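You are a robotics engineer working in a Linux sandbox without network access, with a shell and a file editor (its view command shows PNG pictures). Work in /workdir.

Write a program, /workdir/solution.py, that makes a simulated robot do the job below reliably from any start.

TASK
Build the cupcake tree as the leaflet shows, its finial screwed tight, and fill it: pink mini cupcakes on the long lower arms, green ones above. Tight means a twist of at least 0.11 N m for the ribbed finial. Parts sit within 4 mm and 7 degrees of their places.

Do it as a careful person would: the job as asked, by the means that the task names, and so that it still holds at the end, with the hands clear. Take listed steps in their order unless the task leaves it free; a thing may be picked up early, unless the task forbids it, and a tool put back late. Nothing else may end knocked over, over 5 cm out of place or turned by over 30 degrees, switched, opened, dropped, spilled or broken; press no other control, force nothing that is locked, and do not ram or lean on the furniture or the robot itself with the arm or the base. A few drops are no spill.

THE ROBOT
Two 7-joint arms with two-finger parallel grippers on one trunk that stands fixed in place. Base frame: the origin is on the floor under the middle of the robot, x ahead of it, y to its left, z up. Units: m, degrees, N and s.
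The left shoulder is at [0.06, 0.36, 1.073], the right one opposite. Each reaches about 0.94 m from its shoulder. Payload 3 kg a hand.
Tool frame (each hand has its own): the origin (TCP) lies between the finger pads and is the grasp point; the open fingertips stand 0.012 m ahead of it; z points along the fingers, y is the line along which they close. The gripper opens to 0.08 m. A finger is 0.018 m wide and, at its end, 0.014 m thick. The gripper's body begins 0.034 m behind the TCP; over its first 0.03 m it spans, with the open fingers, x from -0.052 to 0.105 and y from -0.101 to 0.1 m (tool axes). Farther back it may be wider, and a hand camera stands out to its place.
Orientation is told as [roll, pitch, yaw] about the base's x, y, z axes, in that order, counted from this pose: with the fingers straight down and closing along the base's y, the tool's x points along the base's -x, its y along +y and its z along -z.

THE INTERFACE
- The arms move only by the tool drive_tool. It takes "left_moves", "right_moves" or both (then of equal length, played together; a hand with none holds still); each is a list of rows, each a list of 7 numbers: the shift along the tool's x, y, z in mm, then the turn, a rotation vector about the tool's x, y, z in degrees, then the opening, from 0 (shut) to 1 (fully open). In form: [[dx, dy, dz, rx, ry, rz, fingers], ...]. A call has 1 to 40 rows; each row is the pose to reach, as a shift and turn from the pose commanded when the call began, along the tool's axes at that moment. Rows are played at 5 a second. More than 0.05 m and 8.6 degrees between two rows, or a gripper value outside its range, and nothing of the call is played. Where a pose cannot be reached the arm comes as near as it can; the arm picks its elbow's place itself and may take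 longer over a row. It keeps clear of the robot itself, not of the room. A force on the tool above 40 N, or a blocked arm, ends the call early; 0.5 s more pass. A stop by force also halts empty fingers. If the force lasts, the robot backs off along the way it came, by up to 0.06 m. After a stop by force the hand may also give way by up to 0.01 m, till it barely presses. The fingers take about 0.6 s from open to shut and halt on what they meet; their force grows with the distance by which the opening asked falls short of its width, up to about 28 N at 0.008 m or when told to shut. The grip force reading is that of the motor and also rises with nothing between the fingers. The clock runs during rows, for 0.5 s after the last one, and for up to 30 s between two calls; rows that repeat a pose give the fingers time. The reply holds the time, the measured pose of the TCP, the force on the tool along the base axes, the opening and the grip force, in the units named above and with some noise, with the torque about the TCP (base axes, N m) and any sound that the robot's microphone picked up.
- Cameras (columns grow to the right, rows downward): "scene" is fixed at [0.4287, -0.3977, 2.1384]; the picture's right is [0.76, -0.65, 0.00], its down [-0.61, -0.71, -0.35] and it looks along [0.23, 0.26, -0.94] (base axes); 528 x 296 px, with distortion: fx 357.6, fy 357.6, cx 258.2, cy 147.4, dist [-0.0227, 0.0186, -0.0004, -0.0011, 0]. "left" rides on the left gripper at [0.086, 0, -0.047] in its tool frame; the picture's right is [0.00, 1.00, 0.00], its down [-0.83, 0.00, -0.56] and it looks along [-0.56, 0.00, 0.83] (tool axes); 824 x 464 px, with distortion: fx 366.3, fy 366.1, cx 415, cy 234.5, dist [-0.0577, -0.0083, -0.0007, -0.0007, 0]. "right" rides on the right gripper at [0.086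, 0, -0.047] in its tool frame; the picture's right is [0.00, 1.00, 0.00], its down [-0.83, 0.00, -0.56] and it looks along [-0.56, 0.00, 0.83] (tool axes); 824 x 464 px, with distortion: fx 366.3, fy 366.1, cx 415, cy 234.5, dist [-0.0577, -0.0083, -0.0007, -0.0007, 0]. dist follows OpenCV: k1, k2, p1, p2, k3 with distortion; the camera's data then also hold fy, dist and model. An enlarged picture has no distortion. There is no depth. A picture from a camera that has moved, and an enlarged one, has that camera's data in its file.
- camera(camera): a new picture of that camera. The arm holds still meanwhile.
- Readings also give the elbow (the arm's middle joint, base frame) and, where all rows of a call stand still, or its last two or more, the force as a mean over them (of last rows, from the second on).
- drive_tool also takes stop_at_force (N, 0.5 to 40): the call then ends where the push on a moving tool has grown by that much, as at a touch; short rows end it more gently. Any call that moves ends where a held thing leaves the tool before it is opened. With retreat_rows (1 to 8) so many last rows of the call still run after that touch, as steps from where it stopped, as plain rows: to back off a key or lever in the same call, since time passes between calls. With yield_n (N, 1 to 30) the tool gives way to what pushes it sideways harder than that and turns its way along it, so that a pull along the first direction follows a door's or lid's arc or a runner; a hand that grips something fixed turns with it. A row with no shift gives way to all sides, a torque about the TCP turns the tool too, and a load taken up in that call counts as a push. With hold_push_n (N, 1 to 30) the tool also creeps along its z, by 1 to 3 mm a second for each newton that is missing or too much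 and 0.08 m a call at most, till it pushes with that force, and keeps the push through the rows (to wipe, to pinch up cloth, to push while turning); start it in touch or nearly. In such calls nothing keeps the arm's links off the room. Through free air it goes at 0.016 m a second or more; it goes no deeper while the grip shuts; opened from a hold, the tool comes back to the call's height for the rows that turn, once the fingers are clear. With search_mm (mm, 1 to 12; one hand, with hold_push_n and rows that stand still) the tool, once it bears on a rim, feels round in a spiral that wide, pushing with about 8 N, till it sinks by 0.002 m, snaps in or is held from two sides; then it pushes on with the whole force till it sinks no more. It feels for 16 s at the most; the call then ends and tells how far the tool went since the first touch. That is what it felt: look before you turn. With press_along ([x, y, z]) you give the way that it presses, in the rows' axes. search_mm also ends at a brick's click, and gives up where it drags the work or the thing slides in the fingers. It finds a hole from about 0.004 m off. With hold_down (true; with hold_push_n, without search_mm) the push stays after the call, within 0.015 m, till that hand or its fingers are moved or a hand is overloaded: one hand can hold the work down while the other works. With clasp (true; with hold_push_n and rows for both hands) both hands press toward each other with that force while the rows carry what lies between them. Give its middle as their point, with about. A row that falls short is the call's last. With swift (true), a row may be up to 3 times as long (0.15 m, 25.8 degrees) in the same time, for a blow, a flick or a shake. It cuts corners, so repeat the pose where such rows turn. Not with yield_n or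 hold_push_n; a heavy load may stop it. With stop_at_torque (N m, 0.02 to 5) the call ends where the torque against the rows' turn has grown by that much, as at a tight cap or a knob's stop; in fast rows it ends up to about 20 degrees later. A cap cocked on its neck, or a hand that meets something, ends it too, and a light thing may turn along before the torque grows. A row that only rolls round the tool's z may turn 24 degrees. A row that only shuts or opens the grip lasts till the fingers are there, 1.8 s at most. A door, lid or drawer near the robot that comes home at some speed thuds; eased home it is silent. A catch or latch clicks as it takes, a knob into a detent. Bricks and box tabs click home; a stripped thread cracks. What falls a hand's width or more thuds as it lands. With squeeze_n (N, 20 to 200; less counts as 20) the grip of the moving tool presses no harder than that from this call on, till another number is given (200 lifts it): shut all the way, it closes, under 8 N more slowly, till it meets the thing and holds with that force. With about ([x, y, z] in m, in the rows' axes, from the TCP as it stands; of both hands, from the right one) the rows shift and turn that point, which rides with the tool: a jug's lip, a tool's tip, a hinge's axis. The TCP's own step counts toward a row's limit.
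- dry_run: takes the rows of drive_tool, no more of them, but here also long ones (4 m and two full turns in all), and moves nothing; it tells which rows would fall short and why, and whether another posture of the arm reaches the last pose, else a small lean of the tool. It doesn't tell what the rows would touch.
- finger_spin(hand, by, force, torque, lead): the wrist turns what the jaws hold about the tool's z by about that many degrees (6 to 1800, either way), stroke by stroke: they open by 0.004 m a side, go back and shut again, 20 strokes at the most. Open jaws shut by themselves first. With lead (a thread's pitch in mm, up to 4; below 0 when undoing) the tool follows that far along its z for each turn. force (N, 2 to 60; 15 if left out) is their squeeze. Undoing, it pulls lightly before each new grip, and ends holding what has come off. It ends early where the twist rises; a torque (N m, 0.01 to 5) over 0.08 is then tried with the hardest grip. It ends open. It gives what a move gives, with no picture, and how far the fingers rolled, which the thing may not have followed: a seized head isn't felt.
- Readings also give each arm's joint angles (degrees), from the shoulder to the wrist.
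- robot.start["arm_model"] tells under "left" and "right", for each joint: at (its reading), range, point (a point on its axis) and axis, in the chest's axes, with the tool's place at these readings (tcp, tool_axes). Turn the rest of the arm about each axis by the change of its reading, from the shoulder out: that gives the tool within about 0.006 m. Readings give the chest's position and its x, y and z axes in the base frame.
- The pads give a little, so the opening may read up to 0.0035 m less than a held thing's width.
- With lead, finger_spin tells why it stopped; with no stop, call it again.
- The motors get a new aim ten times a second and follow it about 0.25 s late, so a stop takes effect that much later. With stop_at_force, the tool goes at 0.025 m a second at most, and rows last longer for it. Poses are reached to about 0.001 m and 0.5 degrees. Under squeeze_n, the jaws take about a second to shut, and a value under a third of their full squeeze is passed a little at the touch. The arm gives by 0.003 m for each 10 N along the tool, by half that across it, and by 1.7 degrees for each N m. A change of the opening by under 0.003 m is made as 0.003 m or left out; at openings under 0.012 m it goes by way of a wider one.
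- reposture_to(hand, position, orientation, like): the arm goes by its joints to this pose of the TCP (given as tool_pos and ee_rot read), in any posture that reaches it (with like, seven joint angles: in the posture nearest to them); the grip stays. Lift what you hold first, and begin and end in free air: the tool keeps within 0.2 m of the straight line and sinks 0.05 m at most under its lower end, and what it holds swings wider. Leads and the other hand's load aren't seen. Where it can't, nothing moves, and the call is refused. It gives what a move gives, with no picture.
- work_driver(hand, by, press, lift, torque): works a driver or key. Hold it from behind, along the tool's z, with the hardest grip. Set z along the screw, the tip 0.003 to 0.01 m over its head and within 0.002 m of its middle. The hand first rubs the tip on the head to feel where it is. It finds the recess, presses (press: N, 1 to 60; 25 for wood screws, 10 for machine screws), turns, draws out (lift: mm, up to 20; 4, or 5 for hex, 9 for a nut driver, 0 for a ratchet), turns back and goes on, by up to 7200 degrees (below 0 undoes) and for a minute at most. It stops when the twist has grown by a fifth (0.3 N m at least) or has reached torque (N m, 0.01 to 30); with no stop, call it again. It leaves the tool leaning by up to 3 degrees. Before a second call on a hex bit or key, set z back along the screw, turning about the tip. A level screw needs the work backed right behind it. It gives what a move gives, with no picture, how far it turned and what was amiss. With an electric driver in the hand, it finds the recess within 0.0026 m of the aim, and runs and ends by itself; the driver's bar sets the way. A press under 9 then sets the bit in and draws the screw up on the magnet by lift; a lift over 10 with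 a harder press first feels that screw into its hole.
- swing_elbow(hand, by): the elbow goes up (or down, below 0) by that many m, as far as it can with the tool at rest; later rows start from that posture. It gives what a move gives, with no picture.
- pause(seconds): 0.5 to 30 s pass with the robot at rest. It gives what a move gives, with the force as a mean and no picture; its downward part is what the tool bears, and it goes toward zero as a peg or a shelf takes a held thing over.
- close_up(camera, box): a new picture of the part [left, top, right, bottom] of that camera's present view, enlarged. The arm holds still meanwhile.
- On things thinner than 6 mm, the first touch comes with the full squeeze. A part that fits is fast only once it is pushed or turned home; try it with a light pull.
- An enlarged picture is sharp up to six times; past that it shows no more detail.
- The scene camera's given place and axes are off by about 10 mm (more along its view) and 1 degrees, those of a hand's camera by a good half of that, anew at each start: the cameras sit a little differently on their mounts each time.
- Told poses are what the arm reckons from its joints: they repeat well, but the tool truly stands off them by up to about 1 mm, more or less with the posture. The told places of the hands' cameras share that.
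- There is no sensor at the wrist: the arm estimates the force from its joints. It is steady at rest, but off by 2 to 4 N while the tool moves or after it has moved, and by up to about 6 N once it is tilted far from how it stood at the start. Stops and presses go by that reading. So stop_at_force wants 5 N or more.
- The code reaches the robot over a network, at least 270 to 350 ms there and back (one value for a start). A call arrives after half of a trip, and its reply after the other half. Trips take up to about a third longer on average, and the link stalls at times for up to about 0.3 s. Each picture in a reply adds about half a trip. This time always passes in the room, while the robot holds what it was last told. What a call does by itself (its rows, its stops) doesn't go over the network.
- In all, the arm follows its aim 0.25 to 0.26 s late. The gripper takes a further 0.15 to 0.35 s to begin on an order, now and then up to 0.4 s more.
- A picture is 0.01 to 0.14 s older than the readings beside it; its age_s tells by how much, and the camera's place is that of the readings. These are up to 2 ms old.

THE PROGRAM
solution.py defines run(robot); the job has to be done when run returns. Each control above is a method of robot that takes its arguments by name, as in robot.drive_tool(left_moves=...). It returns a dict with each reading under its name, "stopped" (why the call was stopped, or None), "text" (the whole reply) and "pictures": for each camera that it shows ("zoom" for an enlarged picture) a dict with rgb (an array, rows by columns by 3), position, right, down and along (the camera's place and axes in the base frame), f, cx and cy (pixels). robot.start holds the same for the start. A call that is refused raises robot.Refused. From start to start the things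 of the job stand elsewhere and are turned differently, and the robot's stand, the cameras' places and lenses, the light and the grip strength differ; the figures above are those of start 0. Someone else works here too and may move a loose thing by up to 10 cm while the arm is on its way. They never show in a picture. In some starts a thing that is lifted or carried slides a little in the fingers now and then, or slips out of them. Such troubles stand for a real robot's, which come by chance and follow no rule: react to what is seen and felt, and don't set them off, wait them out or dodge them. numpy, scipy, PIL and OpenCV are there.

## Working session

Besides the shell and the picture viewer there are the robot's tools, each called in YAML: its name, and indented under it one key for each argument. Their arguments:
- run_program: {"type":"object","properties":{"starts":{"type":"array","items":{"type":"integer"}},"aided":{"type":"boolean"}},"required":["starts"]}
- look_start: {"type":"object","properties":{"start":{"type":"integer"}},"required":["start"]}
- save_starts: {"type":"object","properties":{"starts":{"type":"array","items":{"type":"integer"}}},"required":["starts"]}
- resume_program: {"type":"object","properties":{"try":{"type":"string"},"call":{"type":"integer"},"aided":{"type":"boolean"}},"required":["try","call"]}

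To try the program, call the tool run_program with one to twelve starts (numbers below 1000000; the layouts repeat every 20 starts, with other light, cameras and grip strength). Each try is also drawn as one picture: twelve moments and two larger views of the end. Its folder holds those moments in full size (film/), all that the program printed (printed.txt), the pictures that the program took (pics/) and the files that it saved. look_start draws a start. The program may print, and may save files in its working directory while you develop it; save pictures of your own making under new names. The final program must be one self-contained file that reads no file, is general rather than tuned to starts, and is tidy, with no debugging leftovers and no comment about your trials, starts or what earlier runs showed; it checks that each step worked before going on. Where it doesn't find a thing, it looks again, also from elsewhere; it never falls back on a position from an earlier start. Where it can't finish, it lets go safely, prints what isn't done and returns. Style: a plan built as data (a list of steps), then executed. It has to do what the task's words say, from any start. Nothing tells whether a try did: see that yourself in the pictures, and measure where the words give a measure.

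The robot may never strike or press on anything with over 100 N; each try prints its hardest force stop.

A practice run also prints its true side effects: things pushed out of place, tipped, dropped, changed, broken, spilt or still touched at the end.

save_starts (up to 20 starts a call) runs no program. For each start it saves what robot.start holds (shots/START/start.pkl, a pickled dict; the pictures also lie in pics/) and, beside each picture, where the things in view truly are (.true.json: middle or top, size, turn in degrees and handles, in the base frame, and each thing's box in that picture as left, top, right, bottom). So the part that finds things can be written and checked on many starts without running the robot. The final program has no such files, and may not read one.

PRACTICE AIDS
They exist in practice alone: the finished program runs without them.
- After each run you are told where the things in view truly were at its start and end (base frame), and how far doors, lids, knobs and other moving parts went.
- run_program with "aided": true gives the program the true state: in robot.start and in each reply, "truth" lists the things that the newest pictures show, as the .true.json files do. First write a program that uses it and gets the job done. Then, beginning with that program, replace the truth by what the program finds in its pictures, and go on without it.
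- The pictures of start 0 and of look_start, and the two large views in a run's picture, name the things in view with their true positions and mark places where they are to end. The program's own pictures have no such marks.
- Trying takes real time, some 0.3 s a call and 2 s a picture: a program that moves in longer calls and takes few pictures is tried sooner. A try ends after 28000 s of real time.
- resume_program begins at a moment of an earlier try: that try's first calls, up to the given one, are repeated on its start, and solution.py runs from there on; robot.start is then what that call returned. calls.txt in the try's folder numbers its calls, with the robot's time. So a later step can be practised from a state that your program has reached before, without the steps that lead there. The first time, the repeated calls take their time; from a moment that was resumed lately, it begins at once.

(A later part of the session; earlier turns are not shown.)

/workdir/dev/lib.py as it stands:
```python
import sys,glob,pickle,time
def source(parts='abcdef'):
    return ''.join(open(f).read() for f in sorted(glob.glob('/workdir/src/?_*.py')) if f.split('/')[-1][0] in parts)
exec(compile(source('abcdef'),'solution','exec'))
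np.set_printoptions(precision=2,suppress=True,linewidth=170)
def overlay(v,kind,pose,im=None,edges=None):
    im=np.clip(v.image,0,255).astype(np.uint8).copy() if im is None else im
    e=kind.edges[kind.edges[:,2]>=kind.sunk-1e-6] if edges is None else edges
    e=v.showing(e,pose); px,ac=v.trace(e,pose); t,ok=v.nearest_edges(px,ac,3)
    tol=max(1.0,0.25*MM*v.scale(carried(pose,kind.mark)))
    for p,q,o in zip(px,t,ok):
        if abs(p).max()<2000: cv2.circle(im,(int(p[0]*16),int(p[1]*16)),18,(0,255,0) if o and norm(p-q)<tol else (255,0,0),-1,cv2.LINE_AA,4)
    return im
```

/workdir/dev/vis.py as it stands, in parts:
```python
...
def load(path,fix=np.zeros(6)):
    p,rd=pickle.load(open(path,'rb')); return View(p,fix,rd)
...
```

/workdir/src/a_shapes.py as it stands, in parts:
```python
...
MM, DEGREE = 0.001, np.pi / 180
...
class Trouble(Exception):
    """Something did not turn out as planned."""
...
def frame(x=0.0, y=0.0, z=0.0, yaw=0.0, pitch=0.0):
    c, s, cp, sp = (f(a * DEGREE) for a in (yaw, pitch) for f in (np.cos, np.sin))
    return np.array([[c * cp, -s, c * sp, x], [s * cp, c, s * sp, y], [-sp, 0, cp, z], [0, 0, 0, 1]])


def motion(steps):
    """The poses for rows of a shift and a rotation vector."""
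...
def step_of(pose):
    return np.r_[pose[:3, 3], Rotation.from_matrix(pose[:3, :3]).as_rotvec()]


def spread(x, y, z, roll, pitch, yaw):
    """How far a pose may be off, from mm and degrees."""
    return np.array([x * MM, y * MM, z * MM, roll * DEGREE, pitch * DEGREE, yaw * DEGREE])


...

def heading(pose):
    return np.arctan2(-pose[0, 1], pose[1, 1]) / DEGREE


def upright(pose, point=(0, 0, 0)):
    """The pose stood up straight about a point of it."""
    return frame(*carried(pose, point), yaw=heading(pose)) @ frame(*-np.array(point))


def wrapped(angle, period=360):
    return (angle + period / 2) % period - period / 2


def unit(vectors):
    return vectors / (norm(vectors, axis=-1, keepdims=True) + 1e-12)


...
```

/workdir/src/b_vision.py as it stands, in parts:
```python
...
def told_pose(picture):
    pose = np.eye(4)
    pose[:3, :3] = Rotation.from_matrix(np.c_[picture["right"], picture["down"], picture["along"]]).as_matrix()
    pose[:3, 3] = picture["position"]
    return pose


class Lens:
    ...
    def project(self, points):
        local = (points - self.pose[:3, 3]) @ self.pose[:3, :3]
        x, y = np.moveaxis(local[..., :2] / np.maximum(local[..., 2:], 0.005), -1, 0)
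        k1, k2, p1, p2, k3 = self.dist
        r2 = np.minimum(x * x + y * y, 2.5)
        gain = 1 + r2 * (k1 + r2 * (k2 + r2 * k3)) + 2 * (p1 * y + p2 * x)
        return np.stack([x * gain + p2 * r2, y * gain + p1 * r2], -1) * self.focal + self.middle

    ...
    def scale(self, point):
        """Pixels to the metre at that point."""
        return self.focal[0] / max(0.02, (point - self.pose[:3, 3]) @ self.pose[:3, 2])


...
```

View /workdir/start0/pics/000_scene.png

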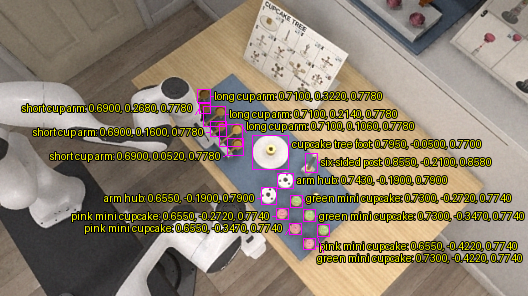

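```bash
cd /workdir; cat shots/0/pics/000_scene.true.json | head -c 3000; echo; ls runs; ls runs/011_start1 runs/006_start1; cat solution.py; nproc; free -g
```

```text
{"time_s": 0.0, "things": [{"name": "cupcake tree foot", "centre": [0.795, -0.05, 0.77], "size": [0.15, 0.15, 0.04], "yaw": -60.0, "tilt": 0, "foot_top_z": [0.75, 0.79], "box": [252, 135, 288, 169]}, {"name": "six-sided post", "centre": [0.855, -0.21, 0.858], "size": [0.028, 0.028, 0.208], "yaw": -90.0, "tilt": 0, "foot_top_z": [0.754, 0.962], "box": [305, 153, 317, 172]}, {"name": "arm hub", "centre": [0.655, -0.19, 0.79], "size": [0.058, 0.058, 0.08], "yaw": -90.0, "tilt": 0, "foot_top_z": [0.75, 0.83], "box": [261, 187, 276, 204]}, {"name": "long cup arm", "centre": [0.71, 0.322, 0.778], "size": [0.118, 0.047, 0.045], "yaw": 0.0, "tilt": 0, "foot_top_z": [0.756, 0.801], "box": [197, 89, 210, 102]}, {"name": "pink mini cupcake", "centre": [0.655, -0.272, 0.774], "size": [0.045, 0.044, 0.049], "yaw": -90.0, "tilt": 0, "foot_top_z": [0.75, 0.799], "box": [276, 208, 288, 219]}, {"name": "long cup arm", "centre": [0.71, 0.214, 0.778], "size": [0.118, 0.047, 0.045], "yaw": 0.0, "tilt": 0, "foot_top_z": [0.756, 0.801], "box": [203, 106, 225, 126]}, {"name": "pink mini cupcake", "centre": [0.655, -0.347, 0.774], "size": [0.045, 0.044, 0.049], "yaw": -90.0, "tilt": 0, "foot_top_z": [0.75, 0.799], "box": [289, 223, 301, 234]}, {"name": "long cup arm", "centre": [0.71, 0.106, 0.778], "size": [0.118, 0.047, 0.045], "yaw": 0.0, "tilt": 0, "foot_top_z": [0.756, 0.801], "box": [219, 124, 242, 146]}, {"name": "pink mini cupcake", "centre": [0.655, -0.422, 0.774], "size": [0.045, 0.044, 0.049], "yaw": -90.0, "tilt": 0, "foot_top_z": [0.75, 0.799], "box": [303, 238, 315, 249]}, {"name": "arm hub", "centre": [0.743, -0.19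, 0.79], "size": [0.058, 0.058, 0.08], "yaw": -90.0, "tilt": 0, "foot_top_z": [0.75, 0.83], "box": [277, 173, 293, 188]}, {"name": "short cup arm", "centre": [0.69, 0.268, 0.778], "size": [0.078, 0.047, 0.045], "yaw": 0.0, "tilt": 0, "foot_top_z": [0.756, 0.801], "box": [199, 103, 210, 113]}, {"name": "green mini cupcake", "centre": [0.73, -0.272, 0.774], "size": [0.045, 0.044, 0.049], "yaw": -90.0, "tilt": 0, "foot_top_z": [0.75, 0.799], "box": [290, 195, 302, 207]}, {"name": "short cup arm", "centre": [0.69, 0.16, 0.778], "size": [0.078, 0.047, 0.045], "yaw": 0.0, "tilt": 0, "foot_top_z": [0.756, 0.801], "box": [210, 121, 226, 136]}, {"name": "green mini cupcake", "centre": [0.73, -0.347, 0.774], "size": [0.045, 0.044, 0.049], "yaw": -90.0, "tilt": 0, "foot_top_z": [0.75, 0.799], "box": [303, 209, 315, 221]}, {"name": "short cup arm", "centre": [0.69, 0.052, 0.778], "size": [0.078, 0.047, 0.045], "yaw": 0.0, "tilt": 0, "foot_top_z": [0.756, 0.801], "box": [227, 138, 243, 155]}, {"name": "green mini cupcake", "centre": [0.73, -0.422, 0.774], "size": [0.045, 0.044, 0.049], "yaw": -90.0, "tilt": 0, "foot_top_z": [0.75, 0.799], "box": [317, 224, 329, 236]}]}
002_start1
003_start0
004_start1
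005_start1
006_start0
006_start1
007_start1
008_start1
009_start1
010_start1
011_start1
runs/006_start1:
calls.txt
film
film.png
fixL.npy
fixR.npy
la0.pkl
la0.png
la1.pkl
la1.png
la2.pkl
la2.png
la3.pkl
la3.png
la4.pkl
la4.png
lf0.pkl
lf0.png
lf1.pkl
lf1.png
lf2.pkl
lf2.png
lf3.pkl
lf3.png
lf4.pkl
lf4.png
pics
printed.txt
rc0.pkl
rc0.png
rc1.pkl
rc1.png
rc2.pkl
rc2.png
rf0.pkl
rf0.png
rf1.pkl
rf1.png
rf2.pkl
rf2.png
rfing.pkl
rfing.png
rfingz.pkl
rfingz.png
rfw0.pkl
rfw0.png
rfw1.pkl
rfw1.png
rfw2.pkl
rfw2.png
rh0.pkl
rh0.png
rh1.pkl
rh1.png
rh2.pkl
rh2.png
rh3.pkl
rh3.png
rh4.pkl
rh4.png
rh5.pkl
rh5.png
rh6.pkl
rh6.png
rh7.pkl
rh7.png
rh8.pkl
rh8.png
rh9.pkl
rh9.png
rn0.pkl
rn0.png
rn1.pkl
rn1.png
rn2.pkl
rn2.png
rp0.pkl
rp0.png
rpw0.pkl
rpw0.png
rt0.pkl
rt0.png
rt1.pkl
rt1.png
solution.py

runs/011_start1:
calls.txt
cheld40.pkl
cheld40.png
cheld42.5.pkl
cheld42.5.png
cheld44.pkl
cheld44.png
cheld45.pkl
cheld45.png
cpre40.pkl
cpre40.png
cpre42.5.pkl
cpre42.5.png
cpre44.pkl
cpre44.png
cpre45.pkl
cpre45.png
film
film.png
hand1.pkl
hand1.png
hand2.pkl
hand2.png
hand3.pkl
hand3.png
pics
printed.txt
sheld.pkl
sheld.png
sheldz.pkl
sheldz.png
solution.py
spre.pkl
spre.png
sside.pkl
sside.png
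import sys; sys.path.insert(0,'/workdir/dev')
from bot import *
def run(robot):
    b=Bot(robot); h='right'
    b.go('left',[0.55,0.15,1.1],rot(0,0,0),g=0.25)
    b.go(h,*eye([0.55,0.15,1.22],0.4,-65,90),g=0.7); b.pic(h,'hand1')
    b.go('left',R=rot(0,0,-90)); b.pic(h,'hand2')
    b.go('left',R=rot(0,0,-180)); b.pic(h,'hand3')
    b.go('left',R=rot(0,0,-90)); b.go('left',[0.6,0.25,1.0],rot(0,0,0))
    b.go(h,[0.6,-0.35,0.95],rot(0,0,0))
    for (x,y),w in zip([(.655,-.347),(.655,-.422),(.73,-.347),(.73,-.422)],[45,44,42.5,40]):
        b.go(h,[x,y,0.84],g=0.7); b.go(h,[x,y,0.773],step=0.02,hold=1,tag='at cake'); b.pic(h,f'cpre{w}')
        b.go(h,g=w/80,hold=3,tag=f'grip {w}'); b.up(h,0.05,step=0.01,tag='lift'); b.pic(h,f'cheld{w}')
        b.up(h,-0.049,step=0.01,tag='down'); b.go(h,g=0.7,hold=2); b.up(h,0.07)
    h='left'
    b.go(h,[0.669,0.268,0.84],rot(0,0,0),g=0.22); b.go(h,[0.669,0.268,0.7935],step=0.01,hold=1,tag='at short'); b.pic(h,'spre')
    b.go(h,g=0,hold=3,tag='grip'); b.up(h,0.04,step=0.008,tag='lift'); b.pic(h,'sheld'); b.zoom(h,b.pose(h)[0]+[-0.015,0,-0.02],0.04,'sheldz')
    b.up(h,0.12)
    X=b.pose(h)[0]
    b.go('right',*eye(X,0.28,-55,90)); b.zoom('right',X,0.06,'sside')
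2
               total        used        free      shared  buff/cache   available
Mem:               3           0           3           0           0           3
Swap:              0           0           0
```

View /workdir/pics/m1.png

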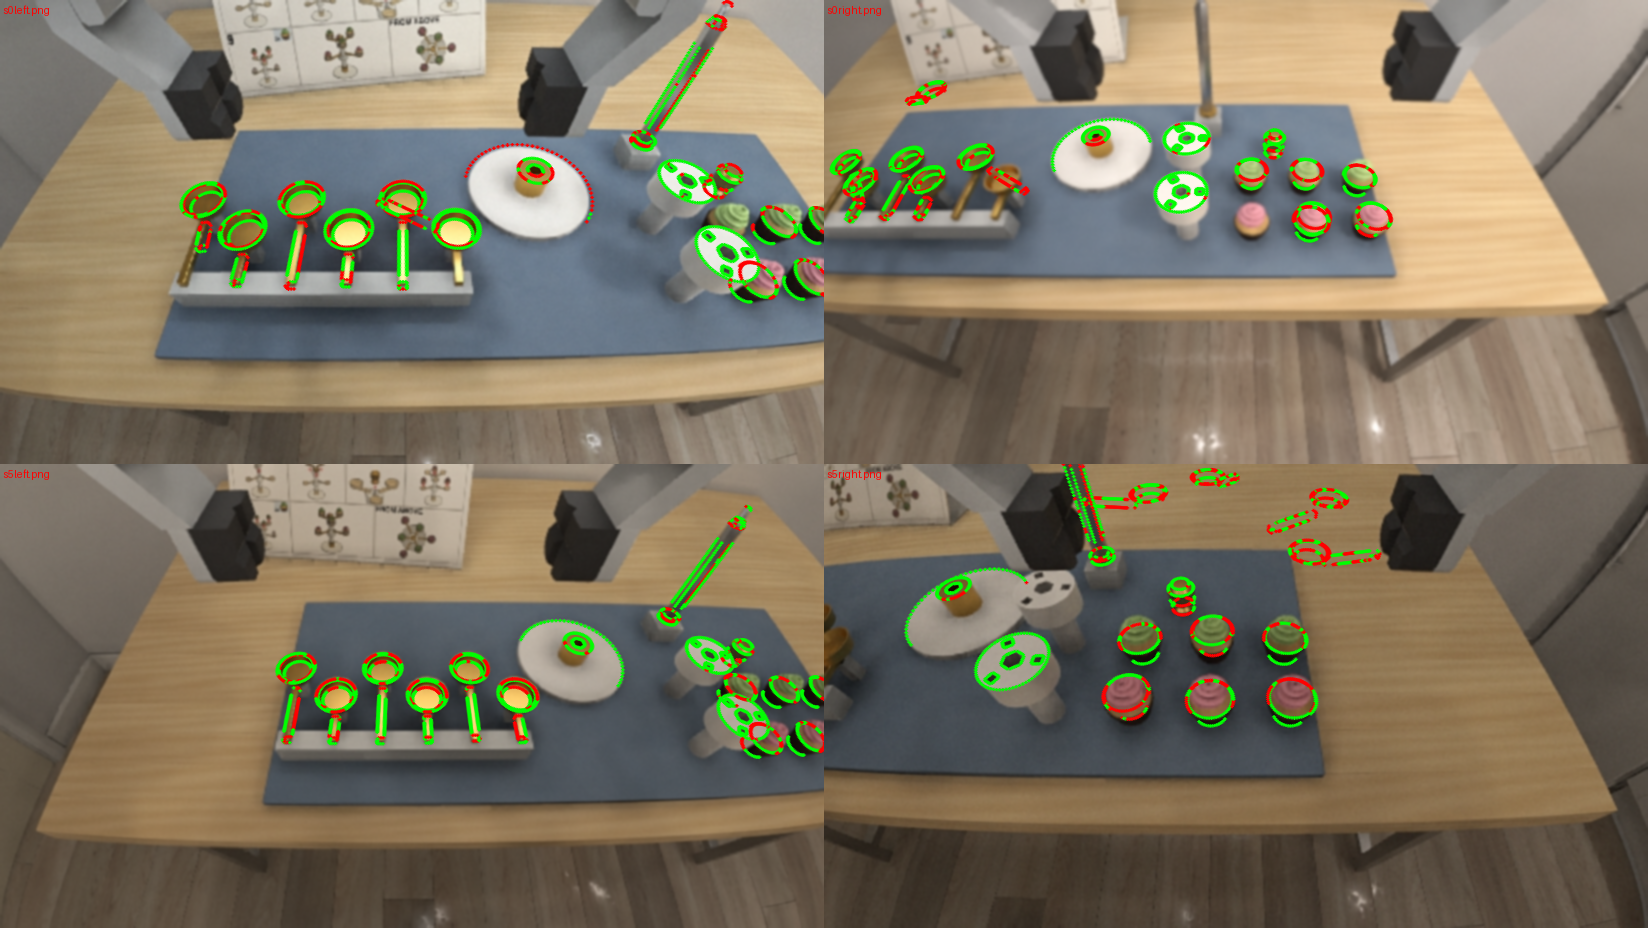

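```bash
cd /workdir/runs; cat */printed.txt | grep -o '\] [A-Za-z][^[]*$' | sed 's/[0-9.]\+/#/g' | sort | uniq -c | sort -rn | head -30; echo; head -c 2500 010_start1/calls.txt; echo; tail -n 12 010_start1/printed.txt; cat 009_start1/solution.py
```

```text
     86 ] None
     21 ] stops so far: #, the hardest at # N
      3 ] stops so far: #, the hardest at # N | stopped in row # (left hand): the force on the tool changed by as much as was asked; the commanded pose now lies on the row's line, as far along as the tool got
      3 ] stopped in row # (left hand): the force on the tool changed by as much as was asked; the commanded pose now lies on the row's line, as far along as the tool got
      2 ] stops so far: #, the hardest at # N | stopped in row # (right hand): the force on the tool changed by as much as was asked; the commanded pose now lies on the row's line, as far along as the tool got
      2 ] stopped in row # (right hand): the held thing left the tool; the commanded pose is now the measured one
      1 ] stops so far: #, the hardest at # N | stopped in row # (right hand): the force on the tool passed its limit at # N (the readings are from after the stop); the commanded pose is now the measured one

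1 2.3 s drive_tool
2 5.4 s drive_tool
3 7.3 s drive_tool
4 10.5 s drive_tool
5 12.5 s drive_tool
6 15.0 s drive_tool
7 16.7 s drive_tool
8 18.6 s drive_tool
9 20.7 s drive_tool
10 22.6 s drive_tool
11 23.9 s drive_tool
12 26.1 s drive_tool
13 26.4 s close_up
14 28.7 s drive_tool
15 31.0 s drive_tool
16 32.9 s drive_tool
17 35.3 s drive_tool
18 37.2 s drive_tool
19 39.1 s drive_tool
20 39.6 s camera
21 40.2 s close_up
22 42.3 s drive_tool
23 42.7 s close_up
24 44.1 s drive_tool
25 44.5 s close_up
26 47.6 s drive_tool
27 47.9 s close_up
28 50.0 s drive_tool
29 51.4 s drive_tool
30 52.7 s drive_tool
31 55.2 s drive_tool
32 56.9 s drive_tool
33 58.4 s drive_tool
34 60.7 s drive_tool
35 62.2 s drive_tool
36 62.9 s camera
37 65.0 s drive_tool
38 67.3 s drive_tool
39 67.7 s camera
40 69.2 s drive_tool
41 75.0 s drive_tool
42 75.4 s camera
43 77.7 s drive_tool
44 79.0 s drive_tool
45 80.3 s drive_tool
46 80.7 s close_up
47 83.6 s drive_tool
48 87.0 s drive_tool
49 90.3 s drive_tool
50 91.8 s drive_tool
51 92.2 s camera
52 94.5 s drive_tool
53 96.6 s drive_tool
54 97.0 s camera
55 98.9 s drive_tool
56 102.3 s drive_tool
57 102.8 s camera
58 106.2 s drive_tool
59 109.0 s drive_tool
60 110.9 s drive_tool
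61 112.6 s drive_tool
62 114.4 s drive_tool
63 114.9 s close_up
64 116.2 s drive_tool
65 116.6 s close_up
66 118.7 s drive_tool
67 120.2 s drive_tool
68 120.6 s camera
69 123.0 s drive_tool
70 123.4 s close_up
71 124.7 s drive_tool
72 126.2 s drive_tool
73 126.5 s camera
74 128.8 s drive_tool
75 129.2 s close_up
76 130.6 s drive_tool
77 132.0 s drive_tool
78 132.4 s camera
79 134.7 s drive_tool
80 135.1 s close_up
81 136.4 s drive_tool
82 137.8 s drive_tool
83 138.3 s camera
84 140.7 s drive_tool
85 141.0 s close_up
86 142.3 s drive_tool
87 143.8 s drive_tool
88 144.2 s camera
89 146.5 s drive_tool
90 146.9 s close_up
91 148.2 s drive_tool
92 149.7 s drive_tool
93 150.1 s camera
94 152.4 s drive_tool
95 152.8 s close_up
96 154.1 s drive_tool
97 155.7 s drive_tool
98 156.0 s camera
99 158.2 s drive_tool
100 158.5 s close_up
101 159.9 s drive_tool
102 161.5 s drive_tool
103 161.9 s camera
104 164.2 s drive_tool
105 164.6 s close_up
106 165.8 s drive_tool
107 167.3 s drive_tool
108 167.8 s camera
109 169.9 s drive_tool
110 170.3 s close_up
111 171.6 s drive_tool
112 173.0 s drive_tool
113 173.4 s camera
114 175.7 s drive_tool
115 176.1 s close_up
116 177.5 s drive_tool
117 178.9 s drive_tool
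118 179.3 s camera
119 181.6 s drive_tool
120 182.0 s close_up
121 183.3 s driv
1 1 hover [0.79 1.88 2.9 ]
   end [ 1.41  1.28 -7.8 ] [-4.51  0.24  0.9 ] None
   inhand [45.82 -1.23 10.45] [ 0.13 -0.05] 260
-1 -1 hover [-1.17 -0.31  2.99]
119 None [0.7644, -0.0097, 0.9068] (array([0.16, 0.36, 5.3 ]), array([ 0.49, -0.08,  0.3 ])) F [-1.7, -1.6, -0.5] M [0.09, -0.35, -0.03] w 0.0072 37.2 J [ 25.  62.   7.  46.  -7.  73. -70.] stops so far: 1, the hardest at 40 N | stopped in row 6 (left hand): the force on the tool changed by as much as was asked; the commanded pose now lies on the row's line, as far along as the tool got
   end [-0.62 -1.09 -2.7 ] [-1.86  1.41 -0.5 ] stopped in row 6 (left hand): the force on the tool changed by as much as was asked; the commanded pose now lies on the row's line, as far along as the tool got
   inhand [45.82 -1.24 10.44] [ 0.13 -0.05] 261
1 -1 hover [0.39 0.33 3.9 ]
   end [ 1.07 -0.3  -7.7 ] [-3.1  -0.83 -1.1 ] None
   inhand [45.83 -1.22 10.44] [ 0.11 -0.04] 258
-1 1 hover [-1.34  1.44  3.83]
   end [-1.47  1.5  -7.6 ] [-1.81  0.5  -0.4 ] None
import sys; sys.path.insert(0,'/workdir/dev')
from bot import *
def run(robot):
    b=Bot(robot); b.n=29; h='right'
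    A=np.array([0.7523,-0.0727,0.79])
    b.up(h,0.05)
    b.go(h,[0.655,-0.19,1.0],rot(0,0,-70),g=1)
    b.go(h,[0.655,-0.19,0.87]); b.go(h,[0.655,-0.19,0.828],step=0.02,tag='at hub')
    b.go(h,g=0,hold=3,tag='grip'); b.up(h,0.05,step=0.02,tag='lift'); b.pic(h,'hubheld')
    b.go(h,[0.655,-0.19,1.075]); b.go(h,[A[0],A[1],1.075],rot(0,0,-20),tag='over'); b.pic(h,'hubover')
    b.go(h,[A[0],A[1],1.05],hold=1,tag='over')
    b.go(h,[A[0],A[1],0.945],step=0.02,stop_at_force=8,tag='down'); b.pic(h,'hubdown')
    b.go(h,g=1,hold=3,tag='open'); b.up(h,0.08,tag='up')
    X=np.array([A[0],A[1],0.876])
    b.go(h,*eye(X,0.25,0,-20)); meas(b.zoom(h,X,0.06,'hubon'),hubtop(.029,.0166,.021,.0084),X,80)
    b.go(h,[0.55,-0.3,1.05],rot(0,0,0))
    h='left'
    b.go(h,[0.65,0.3,0.95],rot(0,0,-90),g=0.4); b.go(h,[0.70,0.322,0.85],rot(0,0,-180))
    b.go(h,[0.70,0.322,0.790],step=0.02,tag='at arm'); b.pic(h,'armpre')
    b.go(h,g=0,hold=3,tag='grip'); b.up(h,0.04,step=0.008,tag='lift'); b.pic(h,'armheld')
    b.go(h,[0.68,0.25,0.97]); b.go(h,[0.66,0.1,1.0],rot(0,0,-80)); b.pic(h,'armheld2')
    b.go('right',*eye([0.66,0.07,0.98],0.25,-50,60)); b.zoom('right',[0.652,0.056,0.98],0.05,'peg'); b.zoom('right',[0.66,0.1,0.99],0.1,'pegw')
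```

```bash
cd /workdir; cat dev/c3.py | head -60; cat runs/006_start1/solution.py; python3 - <<'E'
import pickle,numpy as np
s=pickle.load(open('shots/3/start.pkl','rb'))
print(s.keys()); print(s['text'][:1500]); print({k:v for k,v in s['pictures']['left'].items() if k!='rgb'})
E
```

```text
exec(open('c2.py').read().split("off=np")[0])
def tri(L):
    A=0;b=0
    for v,uv in L:
        dd=v.ray(uv)[0]; M=np.eye(3)-np.outer(dd,dd); A=A+M; b=b+M@v.c
    return np.linalg.solve(A,b)
V=[load(d+f'rn{i}.pkl',fix) for i in range(3)]; vz=load(d+'rfingz.pkl',fix)
c=tri([(V[2],px(V[2],345,629,0,1)),(vz,px(vz,1187,1139,1,2))]); print(c*1000)
for i in range(3):
    sh,sc=shift_search(V[i],*ring(.0095,c[2],c[:2]),30); print(sh,sc,V[i].onplane(V[i].project(c)+sh,c[2])*1000)
x,r=fit(V,lambda x,i,v:ring(x[3],x[2],x[:2]),[*c,0.0095],(20,10,5,3)); print('fin top',x*1000,np.median(abs(r)),len(r))
ax=x[:2]; v=V[2]
for n,q in dict(a=(208,682),b=(479,682),c=(214,790),d=(476,790),e=(270,845),f=(421,845),g=(237,870),h=(456,870),i=(240,905)).items(): print(n,side(v,px(v,*q,0,1),ax))
for run in('006_start1','006_start0'):
    d=f'../runs/{run}/'
    V=[load(d+f'lf{i}.pkl') for i in range(5)]; X=np.array([0.795,-0.05,0.79]); obs=[]
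    boss=join(ring(.019,0),ngon(6,.0166,0))
    for v in V:
        sh,sc=shift_search(v,*place(boss,X,Rz(0)),150); c=v.onplane(v.project(X)+sh,0.79)[0]
        x,r=fit([v],lambda x,i,v:place(boss,x[:3],Rot.from_rotvec(x[3:6]).as_matrix()),[*c,0,0,0],(20,12,6,3))
        print(sc,(x[:3]-X)*1000,np.degrees(x[3:]),np.median(abs(r)),len(r)); obs.append((v.R0.T@(x[:3]-v.c0),v.R0.T@Rot.from_rotvec(x[3:6]).as_matrix()))
    def res(y):
        out=[]
        for v,(pc,Rc) in zip(V,obs):
            v.set(y[:6]); out+=[(v.c+v.R@pc-X)*1000,Rot.from_matrix(v.R@Rc).as_rotvec()*100]
        return np.concatenate(out)
    s=least_squares(res,np.zeros(6),x_scale='jac'); print(s.x[:3]*1000,np.degrees(s.x[3:])); print(s.fun.reshape(-1,6)); fl=s.x; np.save(d+'fixL.npy',fl)
    V=[load(d+f'la{i}.pkl',fl) for i in range(4)]
    for y0,x0 in((0.214,0.745),(0.16,0.705)):
        x,r=fit(V,lambda x,i,v:join(ring(x[3],x[2],x[:2],a0=0,a1=360),ring(x[4],x[2],x[:2])),[x0,y0,0.801,0.0235,0.0215],(6,4,3)); print('cup',x*1000,np.median(abs(r)),len(r))
    if run.endswith('1'):
        v=V[2]
        for z in(0.780,0.789): print(z,v.onplane([px(v,587,1637,0,3),px(v,584,1633,0,3),px(v,587,1652,0,3),px(v,587,1669,0,3),px(v,400,1632,0,3),px(v,400,1648,0,3),px(v,400,1664,0,3)],z)*1000)
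        v=V[3]; print(v.onplane([px(v,1205,1499,1,3),px(v,1226,1499,1,3),px(v,1195,1640,1,3),px(v,1220,1640,1,3)],0.789)*1000)
import numpy as np, cv2, pickle
from scipy.spatial.transform import Rotation as Rot
R0=np.diag([-1.,1.,-1.])
def rot(roll=0,pitch=0,yaw=0): return Rot.from_euler('xyz',[roll,pitch,yaw],degrees=True).as_matrix()@R0
class Bot:
    def __init__(s,robot):
        s.r=robot; s.last=robot.start; s.n=0
        s.open={h:min(1,robot.start[h+'_gripper_width']/0.08) for h in('left','right')}
    def pose(s,h): return np.array(s.last[h+'_tool_pos']),rot(*s.last[h+'_ee_rot'])
    def call(s,name,**k):
        r=getattr(s.r,name)(**k)
        if 'left_tool_pos' in r: s.last=r
        return r
    def rows(s,h,p,R,g=None,step=0.04,ang=8.0):
        p0,Rc=s.pose(h)
        if R is None: R=Rc
        d=Rc.T@(np.array(p)-p0); w=Rot.from_matrix(Rc.T@R).as_rotvec(degrees=True)
        n=max(1,int(np.ceil(max(np.linalg.norm(d)/step,np.linalg.norm(w)/ang))))
        if g is not None: s.open[h]=g
        return [[*map(float,d*1000*i/n),*map(float,w*i/n),float(s.open[h])] for i in range(1,n+1)]
    def go(s,h,p,R=None,g=None,step=0.04,ang=8.0,hold=0,**k):
        rows=s.rows(h,p,R,g,step,ang); rows+= [rows[-1]]*hold
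        r=s.call('drive_tool',**{h+'_moves':rows},**k)
        s.show(h,r); return r
    def show(s,h,r):
        print('t',r['time_s'],h,r[h+'_tool_pos'],r[h+'_ee_rot'],'F',r[h+'_force'],'M',r[h+'_moment'],'w',r[h+'_gripper_width'],r[h+'_gripper_force'],'J',r[h+'_joint angles'],'STOP',r['stopped'],list(r.get('pictures',{})), r['text'].split('time_s')[0][:300].replace('\n',' | '))
    def pic(s,cam,name=None,box=None):
        r=s.call('camera',camera=cam) if box is None else s.call('close_up',camera=cam,box=[int(b) for b in box])
        p=r['pictures'][cam if box is None else 'zoom']
        if name:
            cv2.imwrite(name+'.png',p['rgb'][...,::-1]); pickle.dump((p,{k:v for k,v in s.last.items() if k!='pictures'}),open(name+'.pkl','wb'))
        return p
def project(p,X):
    X=np.atleast_2d(np.array(X,float))-p['position']
    c=X@np.array([p['right'],p['down'],p['along']]).T
    x,y=c[:,0]/c[:,2],c[:,1]/c[:,2]
    if p.get('dist') is not None:
        k1,k2,p1,p2,k3=p['dist']; r2=x*x+y*y; f=1+k1*r2+k2*r2*r2+k3*r2**3
        x,y=x*f+2*p1*x*y+p2*(r2+2*x*x),y*f+p1*(r2+2*y*y)+2*p2*x*y
    return np.stack([p['cx']+p['f']*x,p['cy']+p.get('fy',p['f'])*y],1)
def zoomat(b,cam,X,half,name):
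    pos,R=b.pose(cam)
    ax=np.array([[0,1,0],[-0.8283,0,-0.5603],[-0.5603,0,0.8283]])@R.T
    p=dict(b.r.start['pictures'][cam]); p.update(position=pos+R@np.array([0.086,0,-0.047]),right=ax[0],down=ax[1],along=ax[2])
    u,v=project(p,X)[0]
    w=max(70,366*half/np.dot(np.array(X)-p['position'],p['along'])); h=w*464/824
    u=np.clip(u,w,824-w); v=np.clip(v,h,464-h)
    return b.pic(cam,name,[u-w,v-h,u+w,v+h])
def eye(X,dist,pitch,yaw,off=0):
    """tool pose whose camera has X at dist on its axis (off: degrees towards the picture's top)"""
    R=rot(0,pitch,yaw); a=np.radians(34.08-off)
    d=R@np.array([-np.sin(a),0,np.cos(a)])
    return np.array(X)-dist*d-R@np.array([0.0855,0,-0.0475]),R
def run(robot):
    b=Bot(robot)
    b.show=lambda h,r: print(h,r[h+'_tool_pos'],r[h+'_ee_rot'],r[h+'_joint angles'],r['stopped'])
    b.go('left',[0.5,0.35,1.1],rot(0,0,0))
    X=[0.655,-0.19,0.83]
    for i,(d,p,y,o) in enumerate([(0.2,0,0,0),(0.15,0,0,-8),(0.26,0,0,15),(0.18,20,0,0),(0.18,-15,0,0),(0.18,0,-60,0),(0.18,10,60,0),(0.18,10,120,0),(0.18,10,180,0),(0.18,0,90,0)]):
        b.go('right',*eye(X,d,p,y,o)); zoomat(b,'right',X,0.06,f'rh{i}')
    X=[0.795,-0.05,0.79]
    b.go('right',[0.7,-0.1,0.97],rot(0,0,0))
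    for i,(d,p,y,o) in enumerate([(0.2,0,20,0),(0.2,0,-20,0),(0.18,-25,10,0)]):
        b.go('right',*eye(X,d,p,y,o)); zoomat(b,'right',X,0.04,f'rf{i}'); b.pic('right',f'rfw{i}')
    b.go('right',[0.7,-0.2,1.0],rot(0,0,0))
    X=[0.855,-0.21,0.785]
    b.go('right',*eye(X,0.24,-10,0,0)); zoomat(b,'right',X,0.04,'rp0'); b.pic('right','rpw0')
    X=[0.855,-0.21,0.945]
    for i,y in enumerate((0,40)):
        b.go('right',*eye(X,0.2,-40,y,0)); zoomat(b,'right',X,0.05,f'rt{i}')
    b.go('right',[0.72,-0.35,0.97],rot(0,0,0))
    X=[0.805,-0.305,0.77]
    for i,(d,p,y,o) in enumerate([(0.2,0,0,0),(0.2,0,60,0),(0.18,-25,70,0)]):
        b.go('right',*eye(X,d,p,y,o)); zoomat(b,'right',X,0.045,f'rn{i}')
    b.go('right',[0.72,-0.40,0.95],rot(0,0,0))
    X=[0.655,-0.422,0.775]
    for i,(d,p,y,o) in enumerate([(0.2,20,0,0),(0.2,0,0,0),(0.16,-35,80,0)]):
        b.go('right',*eye(X,d,p,y,o)); zoomat(b,'right',X,0.06,f'rc{i}')
    b.go('right',[0.5,-0.35,1.05],rot(0,0,0))
    b.pic('right','rfing'); zoomat(b,'right',b.pose('right')[0],0.06,'rfingz')
    X=[0.795,-0.05,0.79]
    for i,(d,p,y,o) in enumerate([(0.22,0,-30,0),(0.26,0,-30,15),(0.2,-20,-30,0),(0.22,0,-70,0),(0.22,-10,10,0)]):
        b.go('left',*eye(X,d,p,y,o)); zoomat(b,'left',X,0.04,f'lf{i}')
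    X=[0.71,0.214,0.79]
    for i,(d,p,y,o) in enumerate([(0.2,0,0,0),(0.2,20,0,0),(0.2,0,-90,0),(0.2,0,-180,0),(0.2,0,-90,0)]):
        b.go('left',*eye(X,d,p,y,o)); zoomat(b,'left',X,0.12,f'la{i}')
dict_keys(['stopped', 'text', 'time_s', 'left_tool_pos', 'left_ee_rot', 'left_force', 'left_moment', 'left_gripper_width', 'left_gripper_force', 'left_joint angles', 'left_elbow', 'right_tool_pos', 'right_ee_rot', 'right_force', 'right_moment', 'right_gripper_width', 'right_gripper_force', 'right_joint angles', 'right_elbow', 'chest position', 'chest axes', 'pictures', 'arm_model'])
time_s: 0.0
left_tool_pos: [0.406, 0.0609, 1.0952]
left_ee_rot: [0.0, 0.0, 0.0]
left_force: [0.0, 0.0, 0.0]
left_moment: [0.0, 0.0, 0.0]
left_gripper_width: 0.08
left_gripper_force: 0.1
left_joint angles: [32.2, -16.8, 8.1, 133.0, 2.6, 63.6, 38.8]
left_elbow: [0.0431, 0.357, 1.3989]
right_tool_pos: [0.4844, -0.2976, 1.0415]
right_ee_rot: [0.0, 0.0, 0.0]
right_force: [0.0, 0.0, 0.0]
right_moment: [0.0, 0.0, 0.0]
right_gripper_width: 0.08
right_gripper_force: 0.0
right_joint angles: [3.6, -18.5, 4.6, 143.0, 1.7, 55.4, 7.0]
right_elbow: [0.0369, -0.3552, 1.3991]
chest position: [-0.0, 0.0001, 1.0731]
chest axes: [[1.0, 0.0, 0.0], [0.0, 1.0, 0.0], [0.0, 0.0, 1.0]]
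{'position': array([0.3209, 0.0614, 1.1429]), 'right': array([-3.0e-04,  1.0e+00,  1.7e-03]), 'down': array([ 8.264e-01, -7.000e-04,  5.630e-01]), 'along': array([ 0.563 ,  0.0016, -0.8264]), 'f': 366.3, 'cx': 415.0, 'cy': 234.5, 'fy': 366.1, 'dist': array([-0.0577, -0.0083, -0.0007, -0.0007,  0.    ]), 'model': 'radial', 'age_s': 0.042}
```

```bash
cd /workdir; cat > src/c_hand.py <<'E'
# ---------------------------------------------------------------- the hands

TOOL = np.diag([-1.0, 1, -1, 1])
CAMERA = frame(-0.0857, 0, 0.0476, pitch=-34.21) @ np.diag([1.0, 1, -1, 1])[:, [1, 0, 2, 3]]
FULL_OPENING, ROWS_PER_CALL = 0.08, 21
WRIST_HEIGHT, WRIST_OFFSET, STRETCH = 0.207, 0.088, 0.719
ROLL_MIDDLE, ROLL_RANGE = -45, 156


class Hand:
    def __init__(self, robot, side):
        self.robot, self.side, self.readings = robot, side, robot.start
        self.sign = 1 if side == "left" else -1
        self.shoulder = np.array(robot.start["chest position"]) + (0.06, 0.36 * self.sign, 0)
        self.home = frame(*self.shoulder + (0.36, 0.09 * self.sign, 0))
        self.optics = robot.start["pictures"][side]
        self.aim = told_pose(self.optics) @ inv(CAMERA)
        self.bias = self.aim[:3, 3] - self.reading("tool_pos")
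        self.opening = min(FULL_OPENING, self.width)
        self.fix = np.eye(4)  # from the camera's told pose to its true one
        self.palette = None
        self.load = None      # the part between the jaws

    def reading(self, name):
        return np.array(self.readings[f"{self.side}_{name}"])

    @property
    def width(self):
        return float(self.reading("gripper_width"))

    @property
    def pose(self):
        pose = frame(*self.reading("tool_pos") + self.bias)
        pose[:3, :3] = Rotation.from_euler("xyz", self.reading("ee_rot"), degrees=True).as_matrix()
        return pose

    def bearing(self, poses):
        return np.arctan2(poses[..., 1, 3] - self.shoulder[1], poses[..., 0, 3] - self.shoulder[0]) / DEGREE

    def roll(self, poses):
        """The last joint's angle from the middle of its range."""
        return wrapped(self.sign * (heading(poses) - self.bearing(poses)) - ROLL_MIDDLE)

    def stretch_left(self, poses):
        axis = poses[..., :3, 2]
        wrist = poses[..., :3, 3] + WRIST_HEIGHT * axis - self.shoulder
        outward = wrist * (1, 1, 0)
        outward = unit(outward - axis * (outward * axis).sum(-1, keepdims=True))
        return STRETCH - norm(wrist - WRIST_OFFSET * outward, axis=-1)

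    def reach(self, poses):
        """How far the arm is from its limits; a degree of the wrist counts as a millimetre."""
        return np.minimum(self.stretch_left(poses), (ROLL_RANGE - abs(self.roll(poses))) * MM)

    def drawn_in(self, pose):
        """The pose, moved toward the shoulder if it is out of reach."""
        inward = unit((self.shoulder - pose[:3, 3]) * (1, 1, 0))
        return frame(*inward * max(0.0, 1.1 * (0.008 - self.stretch_left(pose)))) @ pose

    def glide(self, start, end, stride):
        """The poses of a straight move that turns the way that the wrist can."""
        turn = self.sign * (self.roll(end) - self.roll(start)) + self.bearing(end) - self.bearing(start)
        shift = end[:3, 3] - start[:3, 3]
        lean, last_lean = (step_of(inv(upright(pose)) @ pose) for pose in (start, end))
        count = int(max(norm(shift) / stride, np.hypot(turn, norm(last_lean - lean) / DEGREE) / 7.8)) + 1
        return [frame(*start[:3, 3] + share * shift, heading(start) + share * turn)
                @ motion(lean + share * (last_lean - lean)) for share in np.arange(1, count + 1) / count]

    def drive(self, poses, **options):
        """Plays the poses as rows, and tells why the arm stopped early if it did."""
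        for first in range(0, len(poses), ROWS_PER_CALL):
            batch = poses[first:first + ROWS_PER_CALL]
            rows = [[*step_of(TOOL @ inv(self.aim) @ pose @ TOOL) / spread(1, 1, 1, 1, 1, 1),
                     self.opening / FULL_OPENING] for pose in batch]
            self.readings = self.robot.drive_tool(**{self.side + "_moves": np.array(rows).tolist()}, **options)
            if self.readings["stopped"]:
                self.aim = self.pose
                return self.readings["stopped"]
            self.aim = batch[-1]
        return None

    def follow(self, poses):
        stopped = self.drive(poses)
        if stopped or gap(self.pose, poses[-1]) > 0.012:
            self.aim = self.pose
            raise Trouble(f"the {self.side} hand did not get where it should: {stopped or 'out of reach'}")

    def go(self, pose, stride=0.02):
        self.follow(self.glide(self.aim, pose, stride))

    def settle(self, pose):
        """Goes to a pose close by, and takes out the error with which the arm follows."""
        for _ in range(3):
            self.aim = self.pose
            self.go(pose)
            if norm(self.pose[:2, 3] - pose[:2, 3]) < 0.5 * MM:
                break

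    def feel(self, pose, force):
        """Moves slowly toward the pose, and tells whether it met something."""
        stopped = self.drive(self.glide(self.aim, pose, 0.02), stop_at_force=force)
        if stopped and "left the tool" in stopped:
            raise Trouble(f"the {self.side} hand lost what it held")
        return bool(stopped)

    def set_jaws(self, width):
        self.opening = width
        if self.drive([self.aim] * 3):
            self.drive([self.aim])

    def spin(self, **options):
        self.readings = self.robot.finger_spin(hand=self.side, **options)
        self.aim, self.opening = self.pose, self.width
        return self.readings["text"]

    def picture(self):
        return self.robot.camera(camera=self.side)["pictures"][self.side]

    def close_up(self, point, radius):
        lens = Lens(self.optics, self.pose @ CAMERA @ self.fix)
        share = max(1 / 6, 2 * radius * lens.scale(point) / lens.size[1])
        if share > 0.8:
            return self.picture()
        half = share * lens.size / 2
        middle = np.clip(lens.project(point), half, lens.size - half)
        box = np.round(np.r_[middle - half, middle + half]).astype(int).tolist()
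        return self.robot.close_up(camera=self.side, box=box)["pictures"]["zoom"]


E
python3 - <<'E'
s=open('/workdir/src/a_shapes.py').read()
s=s.replace("""def heading(pose):
    return np.arctan2(-pose[0, 1], pose[1, 1]) / DEGREE
""","""def heading(poses):
    return np.arctan2(-poses[..., 0, 1], poses[..., 1, 1]) / DEGREE


def gap(pose, other):
    \"\"\"How far two poses are apart; a degree counts as a millimetre.\"\"\"
    return norm(step_of(inv(pose) @ other) / spread(1, 1, 1, 1, 1, 1)) * MM
""")
open('/workdir/src/a_shapes.py','w').write(s)
E
cat > solution.py <<'E'
import sys; sys.path.insert(0,'/workdir/dev')
from lib import *
def keep(name,p):
    cv2.imwrite(name+'.png',p['rgb'][...,::-1]); pickle.dump(p,open(name+'.pkl','wb'))
def run(robot):
    H=[Hand(robot,s) for s in('left','right')]
    for h in H: h.go(frame(0.62,0.2*h.sign,1.06,0,12),0.045)
    for h in H: keep('look_'+h.side,h.picture())
    H[0].go(H[0].home,0.045)
    h=H[1]; h.go(frame(0.68,-0.32,1.04,0,12),0.045); keep('look2_right',h.picture())
    for h in H: print(h.side,h.bias,h.reading('joint angles'),h.roll(h.pose)-45)
E
```

```text
(no output)
```

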